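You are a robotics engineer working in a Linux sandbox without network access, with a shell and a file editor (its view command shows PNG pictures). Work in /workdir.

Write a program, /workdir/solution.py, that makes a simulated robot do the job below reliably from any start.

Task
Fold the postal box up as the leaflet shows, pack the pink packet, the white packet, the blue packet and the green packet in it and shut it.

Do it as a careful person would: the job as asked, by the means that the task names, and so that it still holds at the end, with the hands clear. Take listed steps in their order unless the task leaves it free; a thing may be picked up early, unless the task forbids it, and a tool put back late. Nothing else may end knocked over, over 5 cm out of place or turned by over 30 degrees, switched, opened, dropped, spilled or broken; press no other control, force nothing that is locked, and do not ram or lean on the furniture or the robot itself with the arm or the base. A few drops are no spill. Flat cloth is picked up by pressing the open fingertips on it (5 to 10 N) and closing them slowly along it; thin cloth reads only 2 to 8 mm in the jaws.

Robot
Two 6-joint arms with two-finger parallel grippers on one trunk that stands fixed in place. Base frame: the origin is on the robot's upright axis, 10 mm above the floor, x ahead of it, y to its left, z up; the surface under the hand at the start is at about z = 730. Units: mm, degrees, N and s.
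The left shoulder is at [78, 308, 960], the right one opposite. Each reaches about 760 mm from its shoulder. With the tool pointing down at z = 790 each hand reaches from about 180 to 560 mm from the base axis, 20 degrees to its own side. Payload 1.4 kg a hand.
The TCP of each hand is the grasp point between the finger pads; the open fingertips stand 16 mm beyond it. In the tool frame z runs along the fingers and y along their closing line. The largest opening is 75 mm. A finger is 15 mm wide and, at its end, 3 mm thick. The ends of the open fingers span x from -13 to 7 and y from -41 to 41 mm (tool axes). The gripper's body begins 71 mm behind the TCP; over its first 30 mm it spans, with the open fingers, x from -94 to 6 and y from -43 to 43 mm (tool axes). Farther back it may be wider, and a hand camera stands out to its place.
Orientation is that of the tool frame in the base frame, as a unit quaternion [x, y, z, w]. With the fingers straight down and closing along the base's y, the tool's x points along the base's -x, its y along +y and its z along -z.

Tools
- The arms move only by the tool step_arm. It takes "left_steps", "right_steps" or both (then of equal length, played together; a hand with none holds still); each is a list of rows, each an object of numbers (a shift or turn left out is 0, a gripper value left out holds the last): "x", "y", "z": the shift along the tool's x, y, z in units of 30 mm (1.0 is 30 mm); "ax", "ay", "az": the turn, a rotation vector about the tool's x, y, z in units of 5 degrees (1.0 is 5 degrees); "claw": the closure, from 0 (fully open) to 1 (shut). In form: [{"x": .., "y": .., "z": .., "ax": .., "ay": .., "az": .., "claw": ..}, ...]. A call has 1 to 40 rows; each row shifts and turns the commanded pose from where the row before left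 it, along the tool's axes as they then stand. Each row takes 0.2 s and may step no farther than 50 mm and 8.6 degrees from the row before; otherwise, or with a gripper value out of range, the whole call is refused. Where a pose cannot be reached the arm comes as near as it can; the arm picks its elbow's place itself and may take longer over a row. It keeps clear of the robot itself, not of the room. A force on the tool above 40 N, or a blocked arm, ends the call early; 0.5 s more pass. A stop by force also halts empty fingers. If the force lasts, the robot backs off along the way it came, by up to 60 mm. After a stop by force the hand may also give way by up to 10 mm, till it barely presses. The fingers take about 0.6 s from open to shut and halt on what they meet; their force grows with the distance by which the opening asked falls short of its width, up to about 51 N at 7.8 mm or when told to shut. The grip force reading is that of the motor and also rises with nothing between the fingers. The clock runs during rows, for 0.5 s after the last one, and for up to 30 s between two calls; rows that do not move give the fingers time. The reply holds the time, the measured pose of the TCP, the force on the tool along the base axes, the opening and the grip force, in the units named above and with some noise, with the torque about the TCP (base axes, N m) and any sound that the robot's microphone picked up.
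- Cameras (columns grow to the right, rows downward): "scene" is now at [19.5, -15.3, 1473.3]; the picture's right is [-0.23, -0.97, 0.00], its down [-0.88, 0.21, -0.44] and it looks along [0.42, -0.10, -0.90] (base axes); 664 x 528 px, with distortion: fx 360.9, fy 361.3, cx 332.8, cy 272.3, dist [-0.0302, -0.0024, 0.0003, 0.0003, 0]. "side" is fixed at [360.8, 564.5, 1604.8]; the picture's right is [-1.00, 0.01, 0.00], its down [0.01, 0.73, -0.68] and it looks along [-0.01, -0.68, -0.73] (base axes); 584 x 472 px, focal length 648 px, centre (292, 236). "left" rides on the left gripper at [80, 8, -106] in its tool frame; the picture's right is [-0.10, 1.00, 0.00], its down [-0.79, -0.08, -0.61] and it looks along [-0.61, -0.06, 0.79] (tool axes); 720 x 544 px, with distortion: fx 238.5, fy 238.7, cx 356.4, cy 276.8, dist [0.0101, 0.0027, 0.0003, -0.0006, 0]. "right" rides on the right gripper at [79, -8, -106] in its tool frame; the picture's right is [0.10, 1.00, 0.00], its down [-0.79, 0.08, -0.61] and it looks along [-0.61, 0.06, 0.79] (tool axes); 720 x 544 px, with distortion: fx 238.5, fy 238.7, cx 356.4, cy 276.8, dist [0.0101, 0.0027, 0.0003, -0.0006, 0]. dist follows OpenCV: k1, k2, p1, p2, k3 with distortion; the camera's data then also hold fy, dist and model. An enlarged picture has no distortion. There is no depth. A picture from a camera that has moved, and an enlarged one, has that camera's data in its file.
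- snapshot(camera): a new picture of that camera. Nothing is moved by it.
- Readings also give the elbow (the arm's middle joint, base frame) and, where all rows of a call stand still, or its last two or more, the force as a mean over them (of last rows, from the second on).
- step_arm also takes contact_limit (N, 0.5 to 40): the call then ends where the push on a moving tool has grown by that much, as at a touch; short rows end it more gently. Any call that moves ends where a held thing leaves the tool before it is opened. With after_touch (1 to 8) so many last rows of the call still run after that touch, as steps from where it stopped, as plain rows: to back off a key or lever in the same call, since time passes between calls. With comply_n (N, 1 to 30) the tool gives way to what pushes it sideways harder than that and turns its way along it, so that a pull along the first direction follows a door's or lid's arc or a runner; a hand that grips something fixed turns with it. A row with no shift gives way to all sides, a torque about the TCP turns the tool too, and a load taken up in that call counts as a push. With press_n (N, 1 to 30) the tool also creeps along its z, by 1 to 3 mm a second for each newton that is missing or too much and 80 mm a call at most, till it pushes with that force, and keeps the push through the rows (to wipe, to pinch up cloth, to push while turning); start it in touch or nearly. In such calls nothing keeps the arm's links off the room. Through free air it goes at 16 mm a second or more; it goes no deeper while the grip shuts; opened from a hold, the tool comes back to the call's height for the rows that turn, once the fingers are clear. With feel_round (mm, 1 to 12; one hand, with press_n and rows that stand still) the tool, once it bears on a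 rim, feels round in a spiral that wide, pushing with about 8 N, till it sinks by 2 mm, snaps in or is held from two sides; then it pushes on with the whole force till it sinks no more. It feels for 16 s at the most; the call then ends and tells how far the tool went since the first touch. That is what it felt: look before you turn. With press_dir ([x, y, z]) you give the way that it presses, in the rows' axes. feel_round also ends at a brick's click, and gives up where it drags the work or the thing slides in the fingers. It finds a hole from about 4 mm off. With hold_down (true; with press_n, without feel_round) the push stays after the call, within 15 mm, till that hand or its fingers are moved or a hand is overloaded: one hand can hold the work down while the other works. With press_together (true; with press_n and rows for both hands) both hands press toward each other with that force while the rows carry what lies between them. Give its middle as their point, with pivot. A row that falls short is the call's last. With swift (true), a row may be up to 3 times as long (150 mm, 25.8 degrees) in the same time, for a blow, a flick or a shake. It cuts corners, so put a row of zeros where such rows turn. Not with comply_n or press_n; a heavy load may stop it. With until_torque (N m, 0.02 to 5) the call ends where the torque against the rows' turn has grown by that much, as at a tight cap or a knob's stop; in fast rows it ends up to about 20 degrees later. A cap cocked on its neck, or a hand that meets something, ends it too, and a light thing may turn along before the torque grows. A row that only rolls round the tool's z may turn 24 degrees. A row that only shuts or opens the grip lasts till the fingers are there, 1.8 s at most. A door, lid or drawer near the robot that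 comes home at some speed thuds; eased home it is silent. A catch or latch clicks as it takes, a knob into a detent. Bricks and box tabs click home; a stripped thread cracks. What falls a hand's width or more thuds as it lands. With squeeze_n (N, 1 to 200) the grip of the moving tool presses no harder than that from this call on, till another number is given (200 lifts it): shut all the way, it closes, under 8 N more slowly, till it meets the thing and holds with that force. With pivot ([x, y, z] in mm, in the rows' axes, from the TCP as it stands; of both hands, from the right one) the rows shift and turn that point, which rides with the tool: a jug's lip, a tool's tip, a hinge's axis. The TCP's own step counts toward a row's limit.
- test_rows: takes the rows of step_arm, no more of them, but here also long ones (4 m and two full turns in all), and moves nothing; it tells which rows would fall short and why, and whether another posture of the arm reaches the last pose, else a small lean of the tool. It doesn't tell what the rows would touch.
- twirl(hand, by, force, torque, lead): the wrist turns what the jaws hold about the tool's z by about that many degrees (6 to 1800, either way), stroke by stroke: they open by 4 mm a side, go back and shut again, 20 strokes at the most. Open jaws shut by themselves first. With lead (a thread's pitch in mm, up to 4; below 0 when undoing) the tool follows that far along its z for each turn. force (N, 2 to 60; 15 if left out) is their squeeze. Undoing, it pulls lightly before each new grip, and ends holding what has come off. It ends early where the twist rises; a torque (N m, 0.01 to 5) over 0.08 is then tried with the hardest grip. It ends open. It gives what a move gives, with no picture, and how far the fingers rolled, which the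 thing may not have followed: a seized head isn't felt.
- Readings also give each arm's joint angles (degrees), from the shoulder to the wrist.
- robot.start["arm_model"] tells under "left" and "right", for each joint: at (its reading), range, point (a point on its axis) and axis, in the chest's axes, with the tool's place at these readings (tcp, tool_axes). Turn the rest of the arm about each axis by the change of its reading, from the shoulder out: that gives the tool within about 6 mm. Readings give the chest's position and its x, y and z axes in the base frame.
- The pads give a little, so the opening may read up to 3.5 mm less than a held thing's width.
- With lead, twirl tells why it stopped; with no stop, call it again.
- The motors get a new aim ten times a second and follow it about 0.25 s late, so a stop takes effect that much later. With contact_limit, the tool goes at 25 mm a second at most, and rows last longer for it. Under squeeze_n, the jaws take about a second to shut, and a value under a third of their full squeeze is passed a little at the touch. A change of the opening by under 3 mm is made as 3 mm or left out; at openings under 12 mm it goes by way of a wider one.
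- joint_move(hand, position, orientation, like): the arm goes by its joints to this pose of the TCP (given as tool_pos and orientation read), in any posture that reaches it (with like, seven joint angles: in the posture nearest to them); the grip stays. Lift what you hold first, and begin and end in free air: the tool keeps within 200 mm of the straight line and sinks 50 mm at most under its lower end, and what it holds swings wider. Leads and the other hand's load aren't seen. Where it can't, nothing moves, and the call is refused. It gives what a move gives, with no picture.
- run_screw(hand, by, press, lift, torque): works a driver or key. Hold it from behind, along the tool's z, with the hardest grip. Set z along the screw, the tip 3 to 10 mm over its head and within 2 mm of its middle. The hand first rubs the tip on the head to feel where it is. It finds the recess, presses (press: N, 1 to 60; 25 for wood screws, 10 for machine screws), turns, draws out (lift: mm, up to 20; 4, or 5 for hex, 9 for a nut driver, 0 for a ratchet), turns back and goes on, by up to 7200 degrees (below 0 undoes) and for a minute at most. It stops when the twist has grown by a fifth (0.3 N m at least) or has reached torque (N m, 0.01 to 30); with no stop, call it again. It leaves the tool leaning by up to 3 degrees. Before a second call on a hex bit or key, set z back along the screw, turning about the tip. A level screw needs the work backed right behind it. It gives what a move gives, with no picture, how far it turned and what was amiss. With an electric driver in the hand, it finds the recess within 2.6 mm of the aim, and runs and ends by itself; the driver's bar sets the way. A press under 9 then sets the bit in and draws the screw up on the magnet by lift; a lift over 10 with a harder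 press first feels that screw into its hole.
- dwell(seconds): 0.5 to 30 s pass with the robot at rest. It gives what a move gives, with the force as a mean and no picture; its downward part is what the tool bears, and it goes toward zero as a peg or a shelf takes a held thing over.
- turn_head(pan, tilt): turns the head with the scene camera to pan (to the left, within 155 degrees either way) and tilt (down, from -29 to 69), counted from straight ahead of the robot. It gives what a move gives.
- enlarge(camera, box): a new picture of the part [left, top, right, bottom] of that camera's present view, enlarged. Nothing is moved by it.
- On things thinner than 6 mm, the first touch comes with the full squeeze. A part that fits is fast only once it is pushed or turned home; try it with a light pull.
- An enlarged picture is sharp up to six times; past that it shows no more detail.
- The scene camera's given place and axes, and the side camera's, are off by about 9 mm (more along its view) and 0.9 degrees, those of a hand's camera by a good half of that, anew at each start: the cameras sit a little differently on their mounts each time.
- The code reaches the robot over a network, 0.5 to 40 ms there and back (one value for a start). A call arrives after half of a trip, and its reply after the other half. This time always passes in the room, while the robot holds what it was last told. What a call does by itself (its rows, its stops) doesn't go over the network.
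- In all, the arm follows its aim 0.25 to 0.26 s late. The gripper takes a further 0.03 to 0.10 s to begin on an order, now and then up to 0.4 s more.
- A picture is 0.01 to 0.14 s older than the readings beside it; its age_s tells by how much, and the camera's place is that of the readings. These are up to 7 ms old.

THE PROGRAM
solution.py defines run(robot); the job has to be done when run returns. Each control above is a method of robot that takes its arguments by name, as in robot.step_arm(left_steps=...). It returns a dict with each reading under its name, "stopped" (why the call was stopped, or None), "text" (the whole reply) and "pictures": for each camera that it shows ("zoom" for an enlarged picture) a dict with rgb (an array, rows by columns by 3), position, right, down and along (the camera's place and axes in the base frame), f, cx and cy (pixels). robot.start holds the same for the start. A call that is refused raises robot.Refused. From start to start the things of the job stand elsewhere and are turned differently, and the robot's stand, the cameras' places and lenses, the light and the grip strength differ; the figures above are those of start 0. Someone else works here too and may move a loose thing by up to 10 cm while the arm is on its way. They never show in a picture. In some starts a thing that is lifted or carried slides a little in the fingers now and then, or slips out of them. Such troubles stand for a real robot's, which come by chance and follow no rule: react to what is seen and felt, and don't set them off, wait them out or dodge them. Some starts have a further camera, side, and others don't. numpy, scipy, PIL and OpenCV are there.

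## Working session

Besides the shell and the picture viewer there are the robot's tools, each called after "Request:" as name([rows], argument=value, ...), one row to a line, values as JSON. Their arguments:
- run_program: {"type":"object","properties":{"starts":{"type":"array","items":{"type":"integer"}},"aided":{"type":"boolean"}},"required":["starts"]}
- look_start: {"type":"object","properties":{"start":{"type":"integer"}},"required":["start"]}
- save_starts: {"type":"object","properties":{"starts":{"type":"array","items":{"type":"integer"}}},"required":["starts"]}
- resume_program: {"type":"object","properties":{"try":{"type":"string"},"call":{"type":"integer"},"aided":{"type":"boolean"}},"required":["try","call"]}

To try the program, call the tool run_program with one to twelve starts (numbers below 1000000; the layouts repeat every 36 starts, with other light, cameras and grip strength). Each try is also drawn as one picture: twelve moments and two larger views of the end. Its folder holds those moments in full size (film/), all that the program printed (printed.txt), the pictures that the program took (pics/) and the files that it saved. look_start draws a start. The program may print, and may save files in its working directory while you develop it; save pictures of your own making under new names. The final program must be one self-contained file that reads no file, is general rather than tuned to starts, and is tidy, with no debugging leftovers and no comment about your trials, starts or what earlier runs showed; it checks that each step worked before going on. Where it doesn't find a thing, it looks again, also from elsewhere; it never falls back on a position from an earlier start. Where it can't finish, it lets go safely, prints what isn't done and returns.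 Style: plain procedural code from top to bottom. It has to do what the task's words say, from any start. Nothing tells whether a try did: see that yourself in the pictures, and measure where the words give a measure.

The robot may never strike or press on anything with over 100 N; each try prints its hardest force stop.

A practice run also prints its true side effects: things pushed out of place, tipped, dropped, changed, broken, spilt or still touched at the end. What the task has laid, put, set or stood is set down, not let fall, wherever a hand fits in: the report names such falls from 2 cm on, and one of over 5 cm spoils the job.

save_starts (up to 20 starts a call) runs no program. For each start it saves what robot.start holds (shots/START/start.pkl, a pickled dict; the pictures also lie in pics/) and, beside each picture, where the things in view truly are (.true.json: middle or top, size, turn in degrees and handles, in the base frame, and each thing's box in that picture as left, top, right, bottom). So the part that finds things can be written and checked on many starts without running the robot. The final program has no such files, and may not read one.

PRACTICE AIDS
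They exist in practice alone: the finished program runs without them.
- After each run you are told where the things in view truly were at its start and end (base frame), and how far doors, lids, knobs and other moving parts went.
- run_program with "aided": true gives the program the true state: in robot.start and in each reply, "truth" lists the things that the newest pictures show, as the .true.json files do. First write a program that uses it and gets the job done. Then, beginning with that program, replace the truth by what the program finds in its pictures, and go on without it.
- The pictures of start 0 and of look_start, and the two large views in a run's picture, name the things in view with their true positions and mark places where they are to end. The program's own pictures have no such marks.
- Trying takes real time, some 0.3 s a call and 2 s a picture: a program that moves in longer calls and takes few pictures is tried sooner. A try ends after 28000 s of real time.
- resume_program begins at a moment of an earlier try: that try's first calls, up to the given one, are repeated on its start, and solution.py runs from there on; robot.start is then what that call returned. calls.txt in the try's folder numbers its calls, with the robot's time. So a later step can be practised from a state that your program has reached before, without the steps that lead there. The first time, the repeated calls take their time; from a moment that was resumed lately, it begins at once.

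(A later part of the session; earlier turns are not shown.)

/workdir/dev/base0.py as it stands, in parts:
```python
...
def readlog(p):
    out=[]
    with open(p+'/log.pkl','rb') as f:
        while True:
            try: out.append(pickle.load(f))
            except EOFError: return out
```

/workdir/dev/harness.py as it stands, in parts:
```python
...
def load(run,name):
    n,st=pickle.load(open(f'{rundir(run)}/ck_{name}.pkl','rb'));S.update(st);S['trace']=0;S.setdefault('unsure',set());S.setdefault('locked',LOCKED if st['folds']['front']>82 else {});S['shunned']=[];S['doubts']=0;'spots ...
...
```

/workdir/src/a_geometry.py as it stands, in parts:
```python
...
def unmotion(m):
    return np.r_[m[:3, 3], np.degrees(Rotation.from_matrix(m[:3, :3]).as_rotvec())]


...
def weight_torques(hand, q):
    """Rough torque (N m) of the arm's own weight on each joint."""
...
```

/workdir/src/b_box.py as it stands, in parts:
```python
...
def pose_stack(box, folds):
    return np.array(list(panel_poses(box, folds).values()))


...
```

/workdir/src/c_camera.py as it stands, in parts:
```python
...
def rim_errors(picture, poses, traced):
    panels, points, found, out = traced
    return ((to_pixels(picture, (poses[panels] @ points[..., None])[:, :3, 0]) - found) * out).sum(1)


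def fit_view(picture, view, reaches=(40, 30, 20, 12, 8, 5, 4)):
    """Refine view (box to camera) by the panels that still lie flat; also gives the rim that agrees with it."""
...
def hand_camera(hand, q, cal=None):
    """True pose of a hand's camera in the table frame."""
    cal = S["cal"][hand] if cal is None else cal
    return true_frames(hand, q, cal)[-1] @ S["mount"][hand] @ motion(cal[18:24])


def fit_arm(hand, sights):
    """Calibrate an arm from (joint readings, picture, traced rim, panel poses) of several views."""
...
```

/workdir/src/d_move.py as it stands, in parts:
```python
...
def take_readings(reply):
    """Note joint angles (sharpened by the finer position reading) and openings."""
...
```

```bash
cd /workdir && cat src/a_geometry.py src/b_box.py src/c_camera.py
```

```text
import re
from contextlib import suppress
from functools import cache, partial
from itertools import cycle, product

import cv2
import numpy as np
from scipy import ndimage
from scipy.optimize import differential_evolution, least_squares
from scipy.spatial.distance import cdist
from scipy.spatial.transform import Rotation

inv = np.linalg.inv
norm = np.linalg.norm
EYE = np.eye(4)

# What the program knows at present: readings, calibration, the box and its surroundings.
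S = {}


class GiveUp(Exception):
    """A step cannot be done."""


# ---------------------------------------------------------------- rigid transforms

def turn(axis, degrees):
    """4x4 turn(s) about coordinate axis 0, 1 or 2."""
    a = np.radians(degrees)
    m = np.zeros(np.shape(a) + (4, 4)) + EYE
    i, j = (axis + 1) % 3, (axis + 2) % 3
    m[..., i, i] = m[..., j, j] = np.cos(a)
    m[..., j, i] = np.sin(a)
    m[..., i, j] = -np.sin(a)
    return m


def shift(*xyz):
    """4x4 shift(s), from three numbers or an array of vectors."""
    v = np.asarray(xyz if len(xyz) == 3 else xyz[0], float)
    m = np.zeros(v.shape[:-1] + (4, 4)) + EYE
    m[..., :3, 3] = v
    return m


def motion(x):
    """4x4 from a shift and a rotation vector in degrees."""
    m = shift(x[:3])
    m[:3, :3] = cv2.Rodrigues(np.radians(np.asarray(x[3:6], float)))[0]
    return m


def unmotion(m):
    return np.r_[m[:3, 3], np.degrees(Rotation.from_matrix(m[:3, :3]).as_rotvec())]


def carry(m, points):
    """Points under one transform, or under each of several."""
    return np.asarray(points, float) @ np.swapaxes(m[..., :3, :3], -1, -2) + (m[:3, 3] if m.ndim == 2 else m[..., None, :3, 3])


def unit(v):
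    v = np.asarray(v, float)
    return v / (norm(v, axis=-1, keepdims=True) + 1e-9)


def flat_pose(x, y, yaw):
    return shift(np.stack([x, y, 0 * x], -1)) @ turn(2, yaw)


def flat_numbers(m):
    return np.array([m[0, 3], m[1, 3], np.degrees(np.arctan2(m[1, 0], m[0, 0]))])


def grid(*axes):
    return np.stack(np.meshgrid(*axes, indexing="ij"), -1).reshape(-1, len(axes)).astype(float)


def between(a, b, step, turn_step=6.0):
    """Poses along the straight line from a (left out) to b."""
    spin = unmotion(inv(a) @ b)[3:]
    way = b[:3, 3] - a[:3, 3]
    n = int(max(norm(way) / step, norm(spin) / turn_step)) + 1
    return [shift(way * k / n) @ a @ motion(np.r_[0, 0, 0, spin * k / n]) for k in range(1, n + 1)]


# ---------------------------------------------------------------- the arms

SIDE = {"left": 1, "right": -1}
OTHER = {"left": "right", "right": "left"}
JOINT_LOW = np.array([-148, -88, 2, -88, 2, -118.0])
JOINT_HIGH = np.array([173, 118, 175, 88, 178, 118.0])
TOOL = shift(166.3, 0, -44) @ turn(1, 90)
TIP = shift(0, 0, 14)


def arm_frames(hand, q):
    """Frames of the six links and of the TCP, counted from the arm's foot."""
    s = SIDE[hand]
    q = np.asarray(q, float)
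    frames = [turn(2, -s * q[..., 0])]
    for link in (shift(20, 0, 0) @ turn(1, q[..., 1]),
                 shift(0, 0, 264) @ turn(1, q[..., 2] - 90),
                 shift(245, 0, 60) @ turn(1, q[..., 3]),
                 shift(74, 0, 0) @ turn(2, s * (q[..., 4] - 90)),
                 turn(0, -s * q[..., 5]), TOOL):
        frames.append(frames[-1] @ link)
    return frames


def arm_joints(hand, tcp):
    """Joint angles for TCP pose(s) counted from the arm's foot; NaN where out of reach."""
    s = SIDE[hand]
    wrist = tcp @ inv(TOOL)
    x, y, z = np.moveaxis(wrist[..., :3, 3], -1, 0)
    swing = np.degrees(np.arctan2(y, x))
    m = turn(2, -swing) @ wrist
    yaw = np.arcsin(np.clip(m[..., 1, 0], -1, 1))
    pitch = np.arctan2(-m[..., 2, 0], m[..., 0, 0])
    roll = np.arctan2(-m[..., 1, 2], m[..., 1, 1])
    out = np.hypot(x, y) - 20 - 74 * np.cos(pitch)
    up = z + 74 * np.sin(pitch)
    fore = np.hypot(245, 60)
    c = (out ** 2 + up ** 2 - 264 ** 2 - fore ** 2) / (2 * 264 * fore)
    bend = np.arccos(np.where(np.abs(c) < 1, c, np.nan))
    shoulder = np.degrees(np.arctan2(out, up) - np.arctan2(fore * np.sin(bend), 264 + fore * c))
    elbow = np.degrees(bend + np.arctan2(60, 245))
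    return np.stack([-s * swing, shoulder, elbow, np.degrees(pitch) - shoulder - elbow + 90,
                     90 + s * np.degrees(yaw), -s * np.degrees(roll)], -1)


def foot(hand):
    return shift(60, 300 * SIDE[hand], 960)


def weight_torques(hand, q):
    """Rough torque (N m) of the arm's own weight on each joint."""
    f = arm_frames(hand, q)
    masses = [(1, 1.3, (0, 0, 132)), (2, 1.0, (122, 0, 30)), (3, 0.45, (74, 0, 0)),
              (4, 0.35, (10, 0, 0)), (5, 0.6, (75, 0, -10))]
    torques = np.zeros(np.shape(q))
    for link, mass, centre in masses:
        at = f[link] @ np.r_[centre, 1]
        for j in range(1, min(link, 4) + 1):
            axis = f[j][..., :3, 1] if j < 4 else SIDE[hand] * f[j][..., :3, 2]
            lever = at[..., :3] - f[j][..., :3, 3]
            torques[..., j] += 0.00981 * mass * (axis[..., 1] * lever[..., 0] - axis[..., 0] * lever[..., 1])
    return torques


# An arm's calibration: its foot (6), joint offsets (6), sag per N m (6), camera mount (6).
CAL_MEAN = np.r_[np.zeros(12), 0, 0.05, 0.04, 0.35, 0.9, 0, np.zeros(6)]
CAL_SPREAD = np.r_[12, 12, 15, 1, 1, 1.5, 0.01, 1, 1, 2.5, 2.5, 3,
                   0.001, 0.02, 0.03, 0.2, 0.5, 0.001, 3, 3, 6, 0.4, 0.4, 0.4]


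def true_foot(hand, cal):
    return shift(0, 0, -S["table_z"]) @ foot(hand) @ motion(cal[:6])


def true_frames(hand, q, cal=None):
    """Link and TCP frames in the table frame, for joint readings q."""
    cal = S["cal"][hand] if cal is None else cal
    base = true_foot(hand, cal)
    return [base @ f for f in arm_frames(hand, q + cal[6:12] + cal[12:18] * weight_torques(hand, q))]


def tip_pose(hand, q=None):
    """Pose of the point midway between the fingertips, in the table frame."""
    return true_frames(hand, S["q"][hand] if q is None else q)[-1] @ TIP


def tip_joints(hand, tip):
    """Joint readings at which the fingertips truly have the given pose(s)."""
    cal = S["cal"][hand]
    q = arm_joints(hand, inv(true_foot(hand, cal)) @ np.asarray(tip) @ inv(TIP)) - cal[6:12]
    return q - cal[12:18] * weight_torques(hand, q)


def joint_room(q):
    """Degrees left to the nearest joint limit (a stretched elbow counts as one)."""
    low = JOINT_LOW + [0, 0, 20, 0, 15, 0]
    high = JOINT_HIGH - [0, 0, 0, 0, 15, 0]
    return np.nan_to_num(np.minimum(q - low, high - q), nan=-99).min(-1)
# ---------------------------------------------------------------- the box

# Box frame: origin under the middle of the floor, x to the front wall, y to the right side, z up.
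CARD = 3.0
PACKETS = {"pink": (70, 44, 26), "white": (72, 42, 19), "blue": (66, 46, 21), "green": (68, 42, 28)}
CREASED = {"front": 36, "top": 52, "inner": 18}
SPRUNG = {"front": 50, "top": 55, "inner": 50}
LOCKED = {"front": 90, "top": 78, "inner": 102, "left side": 89, "right side": 89, "left front ear": 90, "right front ear": 90}


def mirrored(half):
    return half + [(x, -y) for x, y in half[::-1]]


def list_panels():
    """name: (parent, point on the crease, way from the crease outward, outline in the flat blank)."""
    panels = {
        "floor": (None, None, None, mirrored([(91.6, 106.5), (-91.6, 106.5)])),
        "front": ("floor", (91.6, 0), (1, 0), mirrored([(139.6, 108), (91.6, 108)])),
        "top": ("front", (139.6, 0), (1, 0), mirrored([(146.4, 103.6), (139.6, 104)])),
        "inner": ("top", (146.4, 0), (1, 0), mirrored([(192.6, 41.5), (195.5, 43), (195.5, 75), (192.6, 76.5),
                                                       (192.6, 100.8), (146.4, 103.6)])),
        "back": ("floor", (-91.6, 0), (-1, 0), mirrored([(-91.6, 106.5), (-139.6, 106.5)])),
        "lid": ("back", (-139.6, 0), (-1, 0), mirrored([(-139.6, 102.5), (-312.5, 102.5)])),
        "flap": ("lid", (-312.5, 0), (-1, 0), mirrored([(-312.5, 97.4), (-352.3, 85.4)])),
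    }
    for s, name in ((1, "right "), (-1, "left ")):
        for part, parent, crease, way, outline in (
                ("side", "floor", (0, 106.5), (0, 1),
                 [(88.2, 106.5), (88.2, 154.5), (-88.2, 154.5), (-88.2, 106.5)]),
                ("front ear", name + "side", (88.2, 131), (1, 0),
                 [(88.2, 110), (148.2, 110), (148.2, 142.5), (128.4, 152.5), (88.2, 152.5)]),
                ("back ear", name + "side", (-88.2, 131), (-1, 0),
                 [(-88.2, 152.5), (-123.4, 152.5), (-143.5, 142.5), (-143.5, 110), (-88.2, 110)]),
                ("wing", "lid", (-226, 102.1), (0, 1),
                 [(-145, 102.5), (-146.8, 109.3), (-155.7, 121.3), (-170.7, 132.2), (-189.5, 142),
                  (-290.3, 142), (-305.8, 102.5)])):
            panels[name + part] = (parent, (crease[0], s * crease[1]), (way[0], s * way[1]),
                                   [(x, s * y) for x, y in outline][::s])
    return panels


PANELS = list_panels()
# A crease's frame in the flat blank: x along it, y out across its panel, z toward the box's inside.
CREASES = {name: shift(*at, CARD / 2) @ turn(2, np.degrees(np.arctan2(way[1], way[0])) - 90)
           for name, (parent, at, way, _) in PANELS.items() if parent}


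def crease_turn(name, degrees):
    return CREASES[name] @ turn(0, degrees) @ inv(CREASES[name])


def panel_poses(box, folds):
    """For each panel, the transform from the flat blank to where the panel now is."""
    poses = {"floor": box}
    for name, (parent, _, _, _) in PANELS.items():
        if parent:
            poses[name] = poses[parent] @ crease_turn(name, folds.get(name, 0.0))
    return poses


def crease_frame(name, folds=None):
    """The crease's frame in the box frame, turned with its panel."""
    return panel_poses(EYE, {**S["folds"], **(folds or {})})[name] @ CREASES[name]


def pose_stack(box, folds):
    return np.array(list(panel_poses(box, folds).values()))


def list_edges():
    """Frames along the panels' outlines in the flat blank (x along the edge, y outward), and the panel of each."""
    frames, owners = [], []
    for number, (_, _, _, outline) in enumerate(PANELS.values()):
        corners = np.array(outline, float)
        for a, b in zip(corners, np.roll(corners, -1, 0)):
            length, way = norm(b - a), unit(b - a)
            for t in np.linspace(3, length - 3, int(length / 4)) if length > 9 else []:
                frames.append(shift(*a + way * t, CARD / 2) @ turn(2, np.degrees(np.arctan2(-way[1], -way[0]))))
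                owners.append(number)
    return np.array(frames), np.array(owners)


def draw_blank():
    """The number of the panel at each millimetre of the flat blank, from (-400, -200) on."""
    numbers = np.full((400, 640), 255, np.uint8)
    for number, (_, _, _, outline) in enumerate(PANELS.values()):
        cv2.fillPoly(numbers, [np.int32(np.round(np.add(outline, (400, 200))))], number)
    return numbers


EDGES, EDGE_PANEL = list_edges()
BLANK = draw_blank()
OUTLINES = [np.array([np.insert(outline, 2, z, 1) for z in np.linspace(0.3, CARD - 0.3, 4)]) for _, _, _, outline in PANELS.values()]
# Those of the edges that are cut, not creased.
CUT = BLANK[tuple(np.int32((EDGES @ (0, 1.6, 0, 1))[:, 1::-1] + (200.5, 400.5)).T)] == 255


def panel_hits(poses, points):
    """Where the ray from the origin through each point meets each panel: 1 is at the point, inf is a miss."""
    eye, goals = carry(inv(poses), [(0, 0, 0)]), carry(inv(poses), points)
    share = (CARD / 2 - eye[..., 2]) / (goals[..., 2] - eye[..., 2] + 1e-9)
    x, y = (np.clip(eye[..., i] + share * (goals[..., i] - eye[..., i]) + middle + 0.5, 0, size).astype(int)
            for i, middle, size in ((0, 400, 639), (1, 200, 399)))
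    return np.where((BLANK[y, x] == np.arange(len(poses))[:, None]) & (share > 0), share, np.inf)
# ---------------------------------------------------------------- pictures

def stated_pose(picture):
    """The camera's pose in the base frame, as the robot states it."""
    m = shift(picture["position"])
    axes = np.array([picture["right"], picture["down"], picture["along"]]).T
    m[:3, :3] = Rotation.from_matrix(axes).as_matrix()
    return m


def to_pixels(picture, points):
    """Pixels of points that are given in the camera's frame."""
    z = np.maximum(points[..., 2], 1)
    x, y = points[..., 0] / z, points[..., 1] / z
    if picture.get("dist") is not None:
        k1, k2, p1, p2, k3 = picture["dist"]
        r = np.minimum(x * x + y * y, 4)
        g = 1 + k1 * r + k2 * r * r + k3 * r ** 3
        x, y = (x * g + 2 * p1 * x * y + p2 * (r + 2 * x * x), y * g + p1 * (r + 2 * y * y) + 2 * p2 * x * y)
    return np.stack([picture["cx"] + picture["f"] * x, picture["cy"] + picture.get("fy", picture["f"]) * y], -1) - 0.5


def sample(image, pixels):
    """Image values at pixel positions of any shape; zero outside the image."""
    xy = np.clip(pixels, -1e4, 1e4).astype(np.float32)
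    grid = xy.reshape(-1, xy.shape[-2], 2)
    values = cv2.remap(image, grid[..., 0], grid[..., 1], cv2.INTER_LINEAR)
    return values.reshape(xy.shape[:-1] + image.shape[2:])


# Log ratios of red to green and of green to blue, counted from the table's; tolerance; least log brightness.
HUES = {"table": (0, 0, 0.15, -1.3), "card": (0.44, 0.17, 0.18, -1.5), "white": (0.24, -0.15, 0.13, -0.1),
        "pink": (0.72, -0.3, 0.28, -1.5), "blue": (-0.2, -0.7, 0.45, -1.5), "green": (-0.6, 0.38, 0.48, -1.5)}


def colour_maps(picture):
    """A mask for each of the hues, and how much redder than the table each pixel is."""
    rgb = cv2.GaussianBlur(picture["rgb"].astype(np.float32), (0, 0), 0.8) + 2
    logs = np.log(np.dstack([rgb[..., :2] / rgb[..., 1:], rgb[..., 1]]))
    green = (logs[..., 1] - logs[..., 0] > 0.25) & (logs[..., 0] < -0.1) & (logs[..., 2] > 3)
    table = np.median(logs[green], 0) if green.mean() > 0.02 else np.float32([-0.25, 0.14, 4.4])
    red, yellow, light = np.moveaxis(logs - table, -1, 0)
    maps = {name: np.float32((np.hypot(red - a, yellow - b) < spread) & (light > least))
            for name, (a, b, spread, least) in HUES.items()}
    return {**maps, "redness": rgb[..., 0] - np.exp(table[0]) * rgb[..., 1], "light": light}


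def free_edges(poses):
    """Numbers of the edge frames that a camera at the origin sees against what lies beyond the box."""
    frames = poses[EDGE_PANEL] @ EDGES
    across = unit(np.cross(frames[:, :3, 0], frames[:, :3, 3]))
    across *= np.sign((across * frames[:, :3, 1]).sum(1))[:, None]
    return np.flatnonzero(np.all([np.isinf(panel_hits(poses, frames[:, :3, 3] + d * across)).all(0) for d in (2.5, 5, 8)], 0))


def trace_rim(picture, maps, poses, edges, reach):
    """Where card meets table near those edges. Gives their panels, their points in the flat blank, the pixels
    found and the outward normals there."""
    frames = poses[EDGE_PANEL[edges]] @ EDGES[edges]
    along, outward, normal, middle = np.moveaxis(frames[:, :3], -1, 0)
    half = -CARD / 2 * np.sign((middle * normal).sum(1))[:, None]
    points = middle + half * normal
    at = to_pixels(picture, points)
    out = unit((to_pixels(picture, points + along) - at)[:, ::-1] * [1, -1])
    out *= np.sign(((to_pixels(picture, points + outward) - at) * out).sum(1))[:, None]
    thick = np.maximum(((to_pixels(picture, middle - half * normal) - at) * out).sum(1), 0)
    steps = np.arange(-reach, reach + 0.1, 0.5)
    n = out[:, None]
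    line = at[:, None] + steps[:, None] * n
    drop = sample(maps["redness"], line - 0.75 * n) - sample(maps["redness"], line + 0.75 * n)
    fits = (sample(maps["card"], line - 2.5 * n) > 0.9) & (sample(maps["table"], line + (3 + thick[:, None, None]) * n) > 0.9)
    score = drop * fits * (1 - 0.5 * np.abs(steps) / reach)
    i = np.arange(len(at))
    j = np.clip(score.argmax(1), 1, len(steps) - 2)
    for _ in range(2):
        j = np.clip(j + (drop[i, j + 1] > drop[i, j]) - (drop[i, j - 1] > drop[i, j]).astype(int), 1, len(steps) - 2)
    peak = (drop[i, j + 1] - drop[i, j - 1]) / (2 * drop[i, j] - drop[i, j + 1] - drop[i, j - 1] + 1e-6)
    found = at + (steps[j] + 0.25 * np.clip(peak, -1, 1))[:, None] * out
    good = (score[i, j] > 1.5) & (points[:, 2] > 20)
    return EDGE_PANEL[edges][good], (EDGES[edges, :, 3] + half * (0, 0, 1, 0))[good], found[good], out[good]


def rim_errors(picture, poses, traced):
    panels, points, found, out = traced
    return ((to_pixels(picture, (poses[panels] @ points[..., None])[:, :3, 0]) - found) * out).sum(1)


def fit_view(picture, view, reaches=(40, 30, 20, 12, 8, 5, 4)):
    """Refine view (box to camera) by the panels that still lie flat; also gives the rim that agrees with it."""
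    maps, poses = colour_maps(picture), pose_stack(EYE, S["folds"])
    edges = free_edges(view @ poses)
    edges = edges[poses[EDGE_PANEL[edges], 2, 2] > 0.9995]
    for reach in reaches:
        traced = trace_rim(picture, maps, view @ poses, edges, reach)
        fit = least_squares(lambda x: np.r_[rim_errors(picture, motion(x) @ view @ poses, traced), x * reach / 40],
                            np.zeros(6), loss="cauchy", f_scale=reach / 8, max_nfev=15)
        view = motion(fit.x) @ view
    agree = np.abs(rim_errors(picture, view @ poses, traced)) < 0.7
    return view, tuple(part[agree] for part in traced)


def edge_map(picture, maps):
    """Above zero where an edge runs through a pixel, below it on plain card or table."""
    logs = cv2.GaussianBlur(np.log(picture["rgb"].astype(np.float32) + 12), (0, 0), 0.8)
    steep = np.square(np.gradient(logs, axis=(0, 1))).sum(0).mean(2)
    ground = maps["card"] + maps["table"] + maps["white"]
    return (steep / (steep + 6 * np.median(steep[ground > 0]) + 3e-4) - 0.3) * (cv2.dilate(ground, np.ones((9, 9))) > 0)


def likeness(picture, card, edges, poses):
    """How well panels at those poses (camera frame) match a picture: by the card they cover and the edges they show."""
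    cover = np.zeros(card.shape, np.uint8)
    for pose, outline in zip(poses, OUTLINES):
        layers = np.int32(16 * to_pixels(picture, carry(pose, outline)))
        cv2.polylines(cv2.fillPoly(cover, layers[:1], 1, shift=4), layers, True, 1, shift=4)
    frames = poses[EDGE_PANEL[CUT]] @ EDGES[CUT]
    frames = frames[(panel_hits(poses, frames[:, :3, 3]) > 0.996).all(0)]
    lines = cv2.morphologyEx(cover, cv2.MORPH_GRADIENT, None)
    cv2.polylines(lines, np.int32(16 * to_pixels(picture, carry(frames, [(-2, 0, 0), (2, 0, 0)]))), False, 1, 2, shift=4)
    return sum(weight * cv2.mean(values, mask)[0] * cv2.countNonZero(mask) for values, mask, weight in ((card, cover, 0.15), (edges, lines, 0.4)))


def hand_camera(hand, q, cal=None):
    """True pose of a hand's camera in the table frame."""
    cal = S["cal"][hand] if cal is None else cal
    return true_frames(hand, q, cal)[-1] @ S["mount"][hand] @ motion(cal[18:24])


def fit_arm(hand, sights):
    """Calibrate an arm from (joint readings, picture, traced rim, panel poses) of several views."""
    qs = np.array([sight[0] for sight in sights])

    def errors(x):
        cameras = inv(hand_camera(hand, qs + np.c_[x[24:] * 0.12, np.zeros((len(qs), 5))],
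                                  CAL_MEAN + CAL_SPREAD * x[:24]))
        return np.concatenate([rim_errors(picture, camera @ poses, traced) / 0.6
                               for camera, (_, picture, traced, poses) in zip(cameras, sights)] + [x])

    fit = least_squares(errors, np.r_[(S["cal"][hand] - CAL_MEAN) / CAL_SPREAD, np.zeros(len(qs))], method="lm")
    S["cal"][hand] = CAL_MEAN + CAL_SPREAD * fit.x[:24]
    return 0.6 * np.sqrt(np.mean(fit.fun[:-len(fit.x)] ** 2))


# ---------------------------------------------------------------- finding things with the scene camera

def search(picture, camera, layers, points, weights, guesses, spread):
    """The flat pose, near one of the guesses (x, y, yaw), at which the points best agree with the layers of a
    picture, each point having a weight for each layer. Also gives the agreement."""
    rng = np.random.default_rng(0)
    layers = np.atleast_3d(cv2.GaussianBlur(np.dstack(layers), (0, 0), 1))
    for shrink in 0.65 ** np.arange(8):
        scores = np.concatenate([
            sample(layers, to_pixels(picture, carry(inv(camera) @ flat_pose(*some.T), points))).reshape(len(some), -1)
            @ np.ravel(weights) for some in np.array_split(guesses, len(guesses) // 500 + 1)])
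        best = guesses[np.argsort(-scores)[:12]]
        guesses = np.vstack([best, *best + rng.normal(size=(25, len(best), 3)) * spread * shrink])
    return flat_pose(*best[0]), scores.max()


def search_box(picture, maps, guesses):
    points = grid(np.arange(-420, 250, 18), np.arange(-216, 217, 18), [CARD])
    view = inv(S["scene"]) @ S["box"]
    inside = np.isfinite(panel_hits(pose_stack(view, S["folds"]), carry(view, points))).any(0)
    near = ndimage.binary_dilation(inside.reshape(-1, 25), iterations=2).ravel()
    return search(picture, S["scene"], [maps["card"] - maps["table"]], points[near], (2 * inside[near] - 1) / near.sum(), guesses, (15, 15, 5))


def search_packet(picture, camera, maps, name):
    """A packet is a block of its colour with a white label on top, and table or card around it."""
    half = np.array(PACKETS[name]) / 2
    points = grid(np.arange(-55, 56, 5), np.arange(-45, 46, 5), [half[2]])
    beyond = (np.abs(points[:, :2]) - half[:2]).max(1)
    label = (np.abs(points[:, :2]) < (17, 12)).all(1)
    body, ring = (beyond < 0) & ~label, (beyond > 3) & (beyond < 18)
    points[label, 2] *= 2
    weights = np.c_[body / body.sum() - ring / ring.sum() + 0.3 * (name != "white") * label / label.sum(), 0.5 * label / label.sum(), ring / ring.sum() - body / body.sum()]
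    spots = grid(np.arange(100, 900, 5), np.arange(-750, 750, 5), [half[2]]).reshape(160, 300, 3)
    ground = maps["table"] + maps["card"]
    steep = norm(spots - camera[:3, 3], axis=-1) < 1.9 * camera[2, 3]
    plan = steep * sample(maps[name], to_pixels(picture, carry(inv(camera), spots)))
    blob = (cv2.blur(plan, (11, 11)) - cv2.blur(plan, (25, 25)))[::2, ::2].ravel()
    spots = spots[::2, ::2].reshape(-1, 3)[np.argsort(-blob)[:1500]]
    spots = spots[np.argsort(sight_gaps(camera, spots) < 5, kind="stable")[:160]]
    guesses = np.vstack([grid([x], [y], np.arange(0, 180, 20)) for x, y, _ in spots])
    return search(picture, camera, [maps[name], maps["white"], ground], points, weights / 2.5, guesses, (4, 4, 9))


def search_leaflet(picture, maps):
    """The leaflet is a board of 420 by 305 mm that stands near the blank, leans back and faces the robot."""
    points = grid(np.arange(-262.5, 263, 21), np.r_[-40, -25, -8, 8, 25, 40:300:35], [0])
    board = (np.abs(points[:, 0]) < 210) & (points[:, 1] > 0)
    points[points[:, 1] > 0] = carry(turn(0, 60), points[points[:, 1] > 0])
    guesses = grid(np.arange(150, 900, 35), np.arange(-750, 750, 35), np.arange(-150, -29, 12))
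    guesses[:, 2] += np.degrees(np.arctan2(guesses[:, 1], guesses[:, 0]))
    weights = np.c_[1 - 2 * board, 0.3 * board, 2 * board] / np.where(board, board.sum(), (~board).sum())[:, None]
    drawings = np.minimum(cv2.blur(maps["card"], (25, 25)), cv2.blur(maps["white"], (25, 25)))
    from_box = cdist((flat_pose(*guesses.T) @ (0, 76, 0, 1))[:, :3], carry(S["box"], grid((-250, -80, 90), [0], [0]))).min(1)
    return search(picture, S["scene"], [maps["table"], maps["white"] + maps["card"], drawings], points, weights,
                  guesses[(from_box > 200) & (from_box < 600)], (15, 15, 5))
```

```bash
cd /workdir && cat src/k_job.py; cat runs/111_start20/o.txt
```

```text
# ---------------------------------------------------------------- the job, step by step

def springs_back_to(bent):
    """About where a crease comes to rest after it was bent that far."""
    return max(0.6 * (bent - 13), 0)


def survey(robot):
    """The arms are measured against the blank, so all is done again if that was moved meanwhile."""
    wake(robot)
    for _ in range(3):
        S["cal"] = dict.fromkeys(SIDE, CAL_MEAN)
        find_blank()
        if robot.start.get("truth") is not None: S.pop("T", 0); S["T"] = S["box"] @ inv(gather([])[1])
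        leaflet = find_leaflet()
        spot_packets("scene", PACKETS)
        map_table(leaflet, scene_picture())
        measured = all(calibrate(hand) for hand in SIDE)
        view, _ = fit_view(box_picture(), inv(S["scene"]) @ S["box"], (24, 16, 10, 6, 4, 3))
        moved = flat_numbers(inv(S["box"]) @ S["scene"] @ view)
        log("moved", moved * 10)
        if measured and norm(moved * (1, 1, 3)) < 3:
            look_at_packets()
            spots = MAP[(S["table"] > 50) & (S["clear"] > 49) & (MAP[..., 0] > 230)]
            S["spots"] = spots[sight_gaps(S["scene"], spots, BODY) > 12]
            return
    raise GiveUp("the hands' cameras cannot be matched with the flat box")


def with_less_roll(make, roll):
    """As long as the box cannot be towed, moves in which the hand rolls less have to do where the full ones are out of reach."""
    return [{**move, "cost": move["cost"] + 2 * less} for less in ((0,) if standing_walls() else (0, 9, 17)) for move in make(roll - less)]


def twin_angle(name):
    """The other angle at which a panel shows the scene camera much the same outline."""
    _, out, up = carry(inv(S["box"] @ crease_frame(name)), S["scene"][:3, 3])
    return S["folds"][name] - 2 * np.degrees(np.arctan2(out, up))


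def fold_up(name, least, wanted):
    """Lift a panel off the table and over-bend it until it stays at about the wanted angle."""
    misses = 0
    for _ in range(24):
        if (now := S["folds"][name]) >= least:
            return
        if now < 29 + 5 * (misses % 3):
            moves = with_less_roll(partial(lift_moves, name, (-1.6, -1.2, -2.6)[misses % 3]), 44)
            lift(move := {**arrange(lambda: choose(moves)), "seat": misses % 2 and now < 10})
            S["folds"][name] = 0.75 * now + 18
        else:
            moves = with_less_roll(partial(nip_moves, name, min(wanted / 0.6 + 18 + 6 * misses, 150 if "side" in name else 175)), 36)
            nip(move := {**arrange(lambda: choose(moves)), "linger": 6 * ("side" in name and now > 45)})
            S["folds"][name] = max(springs_back_to(move["folds"][name].max() - 9), now)
        look(name)
        misses = 0 if S["folds"][name] > now + 8 else misses + 1
        least -= 1.5 * (now > 0.8 * least and misses > 0)
        if misses > 1:
            S["shunned"].append((move["hand"], move["path"][2]))
        if misses % 3 == 2 and min(S["folds"][name], twin_angle(name)) > 4:
            S["folds"][name] = twin_angle(name)
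    raise GiveUp(f"the {name} does not stay up")


def fold_ear(name, more=0):
    """Push or twist an ear in, whichever suits the arms better. A back ear has to go farther, or its corner wedges the rising wall."""
    least, end = (82 + more, 157) if "back" in name else (71 + more, 147)
    holds = floor_holds(grid((-170, -50, 50, 120), (-40, 40)), 10)
    for tries in range(8):
        if (now := S["folds"][name]) > least - 1.5 * tries:
            return
        end = min(end + 4 * (now > 64), 163)
        pushes = ear_moves(name, end)
        twists = [{**move, "cost": move["cost"] + less / 3} for less in (0, 30, 60) if not less or springs_back_to(end - less) > now + 30
                  for move in twist_moves(name, end - less)]
        move = arrange(lambda: best_found(choose(moves, holds) for moves in (pushes, twists)), 20)
        if lead_panel(move) if "squeeze" in move else push(move):
            S["folds"][name] = springs_back_to(move["folds"][name].max())
        look(name)
        if S["folds"][name] < min(now + 10, 64):
            S["shunned"].append((move["hand"], move["path"][3]))
    raise GiveUp(f"the {name} does not stay in")


def square_sides():
    """A side that leans out holds its ears too high. A grip from above stands it up again."""
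    for name in ("left side", "right side"):
        if S["folds"][name] < 76:
            tow(arrange(lambda: choose(tow_moves([name], [EYE])), 10))
            look(name)


def fold_sides():
    """The side that is easier to reach comes first; the box can then be towed by it."""
    ratings = {name: (choose(with_less_roll(partial(lift_moves, name, -1.6), 44)) or {"score": -99})["score"] for name in ("right side", "left side")}
    for name in sorted(ratings, key=ratings.get, reverse=True):
        fold_up(name, 81, 85)


def fold_front():
    """Each round does what the three creases call for next, until both tabs were heard to click and the wall stands."""
    holds = floor_holds(grid((-55, -25), (-40, 0, 40)), 18)
    depths = cycle((0.5, 3, -1.5))
    for _ in range(S.get("tries", 10)):
        front, top, inner = (S["folds"][name] for name in ("front", "top", "inner"))
        if front < 60:
            square_sides()
            for name in ("left front ear", "right front ear"):
                fold_ear(name, -9)
        if front < 30 and top + inner < 55:
            fold_up("inner", 12 - 2 * front - top, 18)
            moves = raise_moves()
            push(arrange(lambda: choose(moves, holds), 10))
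            S["folds"].update(front=56, top=max(top, 4), inner=max(inner, 24))
        elif top + inner < 55:
            moves = crease_moves(next(depths))
            if lead_panel(arrange(lambda: choose(moves, holds), 12)):
                S["folds"].update(CREASED)
        else:
            moves = roll_moves() if front < 78 else front_moves([(68, z, 0, 40, 0, 0, 90, 90, 90) for z in (85, 14)])
            roll_front(arrange(lambda: choose(moves, holds), 15))
            S["folds"].update(SPRUNG)
        look("front", "inner", others=[LOCKED if top + inner >= 55 else CREASED])
        if S["folds"]["front"] > 82 and S["clicks"] < 2:
            take_hold(hold := choose(rail_holds()))
            log("rail", hold and here(hold["hand"]), S["robot"].folds.get("top"))
            leave_hold(hold)
            look("front", "inner", others=[SPRUNG])
        if S["folds"]["front"] > 82 and S["clicks"] >= 2:
            break
    if S["folds"]["front"] < 82:
        raise GiveUp("the front wall's tabs do not lock")
    S["locked"] = LOCKED


def fold_lid_parts():
    """The wings and the flap are creased while the lid still lies flat, where it can be pressed on."""
    fold_up("flap", 50, 58)
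    for name in ("right wing", "left wing"):
        fold_up(name, 86, 95)


def fold_back():
    """The lid is hoisted until a fingertip has room under it, and then pushed up."""
    holds = floor_holds(grid((0, 20, 45), (-30, 0, 30)), 14, {"back": 90, "lid": 18})
    for tries in range(7):
        back, lid = S["folds"]["back"], S["folds"]["lid"]
        for name in ("left back ear", "right back ear"):
            fold_ear(name, -12 if back > 14 else 3 if lid > back + 15 else -5)
        if back > 20 - tries:
            return
        if carry(crease_frame("lid"), (0, 155, 0))[2] < 38 - 2 * tries:
            moves = hoist_moves(42)
            lead_panel(arrange(lambda: choose(moves, holds), 15))
            S["folds"].update(back=9, lid=7)
        else:
            moves = back_moves()
            push(arrange(lambda: choose(moves, holds), 0))
            S["folds"]["back"] = 27
        look("back", "lid", others=[{"back": 5, "lid": 30}])
    raise GiveUp("the back wall does not come up")


def pack(name):
    """A packet that cannot be carried into the box from where it lies is laid elsewhere first, or drawn nearer if no hand can take it."""
    for _ in range(12):
        look("back")
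        look_at_packets()
        if is_packed(name):
            return
        if move := try_arrange(lambda: choose(carry_moves(name, free_slots(name), (0,))), 5, name):
            carry_packet(move)
        elif move := try_arrange(lambda: choose(take_moves(name)), -45, name) and fetch_move(name):
            log("fetch", name, flat_numbers(S["packets"][name]), move["hand"], flat_numbers(S["box"] @ move["goal"]), round(move["score"]))
            carry_packet(move)
        elif move := try_arrange(lambda: choose(draw_moves(name)), 5, name):
            draw_packet(move)
        else:
            return


def pack_all():
    """A packet that cannot be got at waits until the others are out of its way."""
    for _ in range(3):
        for name in PACKETS:
            if not is_packed(name):
                pack(name)
    if left := [name for name in PACKETS if not is_packed(name)]:
        raise GiveUp(f"no hand gets the {' or the '.join(left)} packet into the box")


def shut_lid():
    for _ in range(S.get("tries", 4)):
        swings = swing_moves(), stop_holds(1, {"back": 90, "lid": 62})
        tucks = tuck_moves(), stop_holds(-1, {"back": 90, "lid": 70})
        shut(arrange(lambda: plan_shutting(swings, tucks), 5))
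        look("back", "lid", "flap", others=[{"back": 50, "lid": 40, "flap": 58}])
        if S["folds"]["back"] + S["folds"]["lid"] > 174:
            return
    raise GiveUp("the lid does not stay shut")


def let_go():
    """Open the hands, and take them up and away."""
    for hand in SIDE:
        try:
            set_jaws(hand, min(S["width"][hand] + 20, 75))
            if tip_pose(hand)[2, 3] < 120:
                slide(hand, shift(0, 0, 60) @ tip_pose(hand), 8)
            park(hand)
        except (GiveUp, S["robot"].Refused) as trouble:
            print(f"The {hand} arm stays where it is: {trouble}")


def list_steps():
    return [("fold the sides up", fold_sides),
            *[(f"fold the {name} in", partial(fold_ear, name)) for name in ("left front ear", "right front ear", "left back ear", "right back ear")],
            ("roll the front wall over the ears", fold_front),
            ("fold the lid's flap and wings", fold_lid_parts),
            ("fold the back wall up", fold_back),
            ("pack the packets", pack_all),
            ("shut the lid", shut_lid)]


def run(robot):
    steps = list_steps()
    try:
        survey(robot)
        while steps:
            S["shunned"] = []
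            steps[0][1]()
            del steps[0]
        print("The box is folded, packed and shut.")
    except (GiveUp, robot.Refused) as trouble:
        let_go()
        print(f"Stopped because {trouble}. Not done: " + ", ".join(words for words, _ in steps) + ".")
[5] blank 88.6
[9] leaflet [ 667.8 -225.  -124.2] 127.9
[46] cal left 11 29.3
[81] cal right 5 67.7
[82] moved [-0.6 -0.6 -0. ]
[84] blank 90.1
[88] leaflet [ 667.9 -225.7 -124.1] 127.9
[125] cal left 11 32.9
[160] cal right 5 66.4
[161] moved [-0.7 -0.6  0. ]
[163] blank 90.1
[167] leaflet [ 668.1 -224.9 -124.1] 127.9
[204] cal left 11 30.3
[239] cal right 5 65.8
[240] moved [-0.5 -0.4 -0. ]
[240] GIVEUP the hands' cameras cannot be matched with the flat box
[240] CHECKPOINT end
```

```bash
cd /workdir/dev && cat t_pk.py | head -30; cat > q_.py <<'E'
from t_pk import *
L=readlog((111,20))
load((111,20),'end')
views=[]
last=None
for n,c,k,r in L:
    if 'right_joint angles' in r and c=='dwell': last=r
    if c=='snapshot' and k['camera']=='right' and n>204:
        views.append((n,last,r))
print(len(views))
hand='right'
S['cal'][hand]=CAL_MEAN
sights=[]
for n,rd,r in views:
    take_readings(rd)
    picture=r['pictures'][hand]
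    view,traced=fit_view(picture,inv(hand_camera(hand,S['q'][hand]))@S['box'])
    before=S['cal'][hand]
    sights.append((S['q'][hand],picture,traced,pose_stack(S['box'],S['folds'])))
    rms=fit_arm(hand,sights) if len(traced[0])>=70 else -1
    d=unmotion(inv(hand_camera(hand,S['q'][hand],CAL_MEAN))@S['box']@inv(view))
    print(n,S['q'][hand],len(traced[0]),round(rms,2),d)
    if len(traced[0])<70 or rms>.6:
        S['cal'][hand]=before;sights.pop()
pickle.dump(views,open('/tmp/views20.pkl','wb'))
import cv2
ims=[cv2.resize(r['pictures'][hand]['rgb'],(360,272)) for n,rd,r in views]
while len(ims)%4: ims.append(0*ims[0])
cv2.imwrite('a.png',np.vstack([np.hstack(ims[i:i+4]) for i in range(0,len(ims),4)])[...,::-1])
E
python3 q_.py
```

```text
exec(open('/workdir/dev/harness.py').read())
def tp(things):
    out={}
    for t in things or []:
        if t['name']=='packet': out[min(PACKETS,key=lambda n:norm(np.sort(PACKETS[n])-np.sort(t['size'])))]=(S['T']@flat_pose(*t['centre'][:2],t['yaw']),t['centre'][2])
    return out
if __name__=='__main__':
  for d in sorted(glob.glob(f'/workdir/runs/{sys.argv[1]}')):
    r=tuple(d.split('/')[-1].split('_start'));load(r,'cal');P={}
    th={int(l.split()[0][1:-1]):l.split()[2] for l in open(d+'/o.txt') if ' there ' in l}
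    scene=None
    for n,c,k,rep_ in readlog(r):
        P.update(tp(rep_.get('truth')))
        if 'left_tool_pos' in rep_: take_readings(rep_)
        if c=='snapshot' and k['camera']=='scene': scene=rep_['pictures']['scene']
        if n in th:
            name=th[n];h=k['camera'];pic=rep_['pictures'][h]
            a,sa=search_packet(pic,camera_pose(h),colour_maps(pic),name);b,sb=search_packet(scene,S['scene'],colour_maps(scene),name)
            away=flat_pose(0.,0.,np.degrees(np.arctan2(*(P[name][0]-foot(h))[1::-1,3])))
            e=lambda m:np.r_[away[:2,:2].T@(m-P[name][0])[:2,3],(flat_numbers(inv(P[name][0])@m)[2]+90)%180-90].round()
            print(r[1],n,name,h,'reach',round(norm((P[name][0]-foot(h))[:2,3])),'hand',e(a),f'{sa:.2f}','scene',e(b),f'{sb:.2f}','q',S['q'][h].round(),'cam',(away[:3,:3].T@(camera_pose(h)-P[name][0])[:3,3]).round())
def drawmap(*sets):
    im=np.zeros((120,180,3),np.uint8);im[S['table']>0]=(60,90,60);im[S['clear']<5]=(200,200,200)
    for pts,col in ((outline_at(S['box'])[0],(160,110,60)),(np.array([p[:3,3] for p in S['packets'].values()]),(255,0,0)),*sets):
        i=np.clip(np.rint((pts[:,:2]-MAP[0,0,:2])/10).astype(int),0,(119,179));im[i[:,0],i[:,1]]=col
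    cv2.imwrite('/tmp/a.png',cv2.resize(im[::-1,::-1,::-1],None,fx=3,fy=3,interpolation=0))
11
208 [   4.3   12.8  113.4   48.    68.7 -107.5] 365 0.17 [ -6.2 -21.1   2.8  -1.5  -0.4   4.1]
211 [ 23.1  47.6  85.2   8.   88.3 -79. ] 150 0.16 [ -0.8 -24.3   9.8   0.3   0.9   3.2]
214 [ 30.5  10.1 160.1 -33.3 101.6 -71.4] 228 0.18 [  3.4 -24.1  17.9   0.7   1.4   2.6]
217 [ 52.   12.5 124.3  31.2 116.2 -64.3] 335 0.2 [ -9.8 -21.4  11.3   1.1   1.7   1.7]
220 [ 16.5  69.9  39.   79.6  51.4 -50.3] 160 0.59 [-9.2  2.7 -5.5  1.1 -1.7  4.1]
223 [ 57.   69.9  41.7  59.8 129.6 -42. ] 159 0.66 [-11.7 -16.   15.5   2.    1.3   0.4]
226 [ 53.4  46.2 103.3   9.  138.1 -32.2] 148 0.62 [ -3.6 -11.   22.5   1.8   1.2  -0.6]
229 [ -5.9   0.3 149.7  -5.4  65.5  38.2] 249 0.65 [ 7.8 -7.7 22.9  2.5 -4.2  0.9]
232 [ 7.4 47.7 89.  26.3 45.7 47.2] 165 0.69 [11.3 16.6 20.7  1.4 -4.7  1.9]
235 [23.4 49.1 52.5 73.8 99.5 93.8] 216 0.63 [22.8 -1.8 16.1 -0.2 -4.6 -1.6]
238 [ 39.6  22.4 113.3  21.8 101.2 105.4] 300 0.66 [16.5 -7.  28.3 -1.1 -4.3 -1.8]
```

```bash
cd /workdir/dev && cat > q_.py <<'E'
from t_pk import *
import sys
for s in (20,5,11,16,17,19,26,31):
  L=readlog((111,s))
  load((111,s),'end' if s==20 else 'cal')
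  for hand in SIDE:
    views=[];last=None
    for n,c,k,r in L:
        if c=='dwell': last=r
        if c=='snapshot' and k['camera']==hand and ((n>163) if s==20 else n<85): views.append((n,last,r))
    S['cal'][hand]=CAL_MEAN
    sights=[]
    for n,rd,r in views:
        take_readings(rd)
        picture=r['pictures'][hand]
        view,traced=fit_view(picture,inv(hand_camera(hand,S['q'][hand]))@S['box'])
        if len(traced[0])>=70: sights.append((S['q'][hand],picture,traced,pose_stack(S['box'],S['folds'])))
    t=time.time();rms=fit_arm(hand,sights);t=time.time()-t
    print(s,hand,len(views),len(sights),round(rms,2),[int(100*fit_arm(hand,sights[:i]+sights[i+1:])) for i in range(len(sights))],round(t,2))
E
python3 q_.py
```

```text
20 left 11 11 0.3 [27, 30, 30, 31, 25, 29, 30, 27, 27, 26, 27] 0.24
20 right 11 11 0.64 [67, 60, 61, 65, 41, 64, 65, 62, 59, 66, 65] 0.28
5 left 11 11 0.3 [29, 27, 30, 28, 28, 30, 27, 26, 29, 30, 28] 0.21
5 right 11 11 0.43 [35, 42, 38, 40, 41, 43, 40, 39, 33, 42, 41] 0.27
11 left 11 11 0.34 [34, 31, 29, 33, 34, 30, 35, 28, 32, 32, 35] 0.21
11 right 11 11 0.37 [34, 27, 34, 37, 37, 37, 37, 37, 36, 36, 31] 0.18
16 left 11 11 0.27 [26, 25, 26, 26, 27, 26, 26, 24, 25, 26, 26] 0.21
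16 right 11 11 0.32 [30, 32, 29, 32, 30, 31, 31, 26, 30, 31, 27] 0.21
17 left 11 11 0.26 [25, 25, 24, 26, 26, 22, 26, 23, 20, 25, 23] 0.23
17 right 11 11 0.32 [28, 24, 32, 29, 30, 32, 30, 31, 32, 32, 31] 0.22
19 left 11 11 0.24 [21, 22, 23, 22, 24, 24, 24, 20, 21, 23, 23] 0.23
19 right 11 11 0.24 [24, 22, 24, 21, 24, 21, 22, 20, 21, 23, 23] 0.18
26 left 11 10 0.26 [25, 22, 25, 26, 25, 24, 26, 24, 24, 25] 0.18
26 right 9 9 0.29 [21, 27, 28, 24, 28, 25, 23, 29, 26] 0.16
31 left 11 11 0.35 [23, 30, 30, 35, 34, 32, 31, 22, 33, 34, 30] 0.22
31 right 11 11 0.39 [39, 38, 39, 35, 39, 39, 38, 35, 31, 36, 40] 0.21
```

View /workdir/dev/a.png

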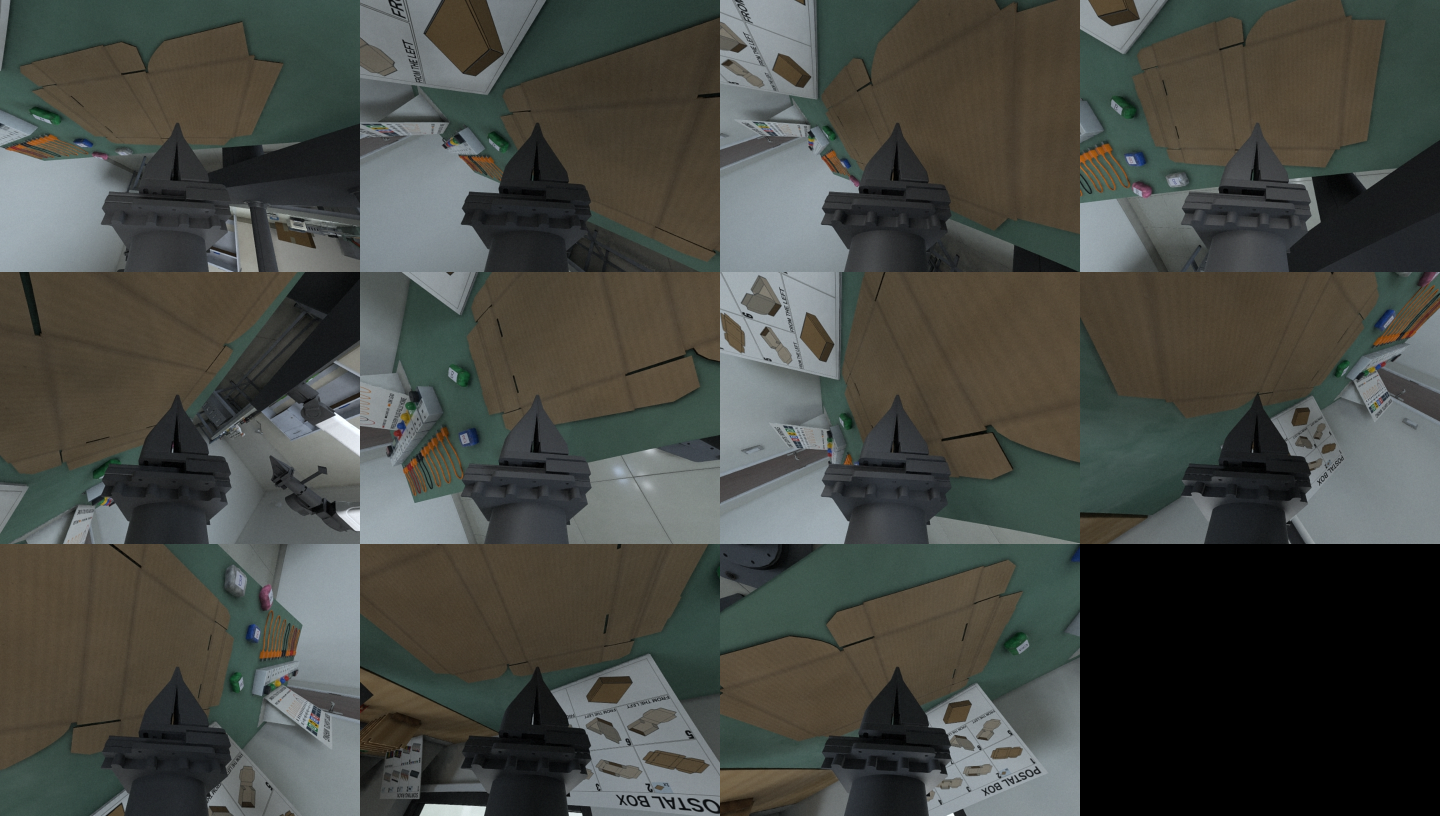

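```bash
cd /workdir/dev && cat > q_.py <<'E'
from t_pk import *
import sys
def fit2(hand,sights,mode):
    qs=np.array([s[0] for s in sights]);tq=weight_torques(hand,qs);n=len(qs)
    prev=np.sign(np.array([s[4] for s in sights]))
    def errors(x):
        extra=np.c_[x[30:30+n]*.12,np.zeros((n,5))]
        if mode=='grav': extra=extra+np.tanh(tq/.05)*x[24:30]*.5
        if mode=='dir': extra=extra+prev*x[24:30]*.3
        if mode=='gain': extra=extra+(qs-qs.mean(0))*x[24:30]*.01
        cams=inv(hand_camera(hand,qs+extra,CAL_MEAN+CAL_SPREAD*x[:24]))
        return np.concatenate([rim_errors(p,c@poses,tr)/.6 for c,(_,p,tr,poses,_) in zip(cams,sights)]+[x])
    f=least_squares(errors,np.zeros(30+n),method='lm')
    return round(.6*np.sqrt(np.mean(f.fun[:-len(f.x)]**2)),2),f.x[24:30].round(1)
for s in (20,5,11,31):
  L=readlog((111,s))
  load((111,s),'end' if s==20 else 'cal')
  for hand in SIDE:
    views=[];last=None
    for n,c,k,r in L:
        if c=='dwell': last=r
        if c=='snapshot' and k['camera']==hand and ((n>163) if s==20 else n<85): views.append((n,last,r))
    S['cal'][hand]=CAL_MEAN
    sights=[];pq=PARKED
    for n,rd,r in views:
        take_readings(rd)
        picture=r['pictures'][hand]
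        view,traced=fit_view(picture,inv(hand_camera(hand,S['q'][hand]))@S['box'])
        if len(traced[0])>=70: sights.append((S['q'][hand],picture,traced,pose_stack(S['box'],S['folds']),S['q'][hand]-pq))
        pq=S['q'][hand]
    print(s,hand,*[(m,*fit2(hand,sights,m)) for m in ('none','grav','gain')])
E
python3 q_.py
```

```text
20 left ('none', np.float64(0.3), array([0., 0., 0., 0., 0., 0.])) ('grav', np.float64(0.29), array([ 0. ,  0.5,  0. , -0.2,  0. ,  0. ])) ('gain', np.float64(0.24), array([-0.7, -1.3, -0.5,  0.2, -1.3,  0.1]))
20 right ('none', np.float64(0.64), array([0., 0., 0., 0., 0., 0.])) ('grav', np.float64(0.48), array([ 0. ,  0.9,  1. , -0.7,  1. ,  0. ])) ('gain', np.float64(0.57), array([ 0.1,  0.6, -0.4,  0. , -0.7, -0.1]))
5 left ('none', np.float64(0.3), array([0., 0., 0., 0., 0., 0.])) ('grav', np.float64(0.29), array([0. , 0.3, 0.2, 0.5, 0.1, 0. ])) ('gain', np.float64(0.28), array([-0.5, -0.2, -0.5, -0.8, -0.2,  0. ]))
5 right ('none', np.float64(0.43), array([0., 0., 0., 0., 0., 0.])) ('grav', np.float64(0.37), array([ 0. , -0.1,  0. , -0.4,  0. ,  0. ])) ('gain', np.float64(0.36), array([-0.4, -0.4, -0.8, -0. , -0.9, -0.1]))
11 left ('none', np.float64(0.34), array([0., 0., 0., 0., 0., 0.])) ('grav', np.float64(0.25), array([ 0. , -0.2, -0.3,  0.4,  0.2,  0. ])) ('gain', np.float64(0.29), array([-0.7, -0.6,  0.1, -0.7,  0.5,  0.1]))
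11 right ('none', np.float64(0.37), array([0., 0., 0., 0., 0., 0.])) ('grav', np.float64(0.36), array([ 0. , -0.1, -0.2,  0.1, -0.1,  0. ])) ('gain', np.float64(0.33), array([-0.3, -0.2,  0.3,  0.3, -1.6,  0.1]))
31 left ('none', np.float64(0.35), array([0., 0., 0., 0., 0., 0.])) ('grav', np.float64(0.2), array([ 0. , -0.1, -0.4,  0.2,  0.3,  0. ])) ('gain', np.float64(0.26), array([-0.2, -0.6, -0.6, -1.7, -0.9, -0.1]))
31 right ('none', np.float64(0.39), array([0., 0., 0., 0., 0., 0.])) ('grav', np.float64(0.25), array([ 0. , -0.2, -0.1,  0.3,  0.3,  0. ])) ('gain', np.float64(0.37), array([-0.4, -0.4,  0.2, -0.2,  0.7, -0. ]))
```

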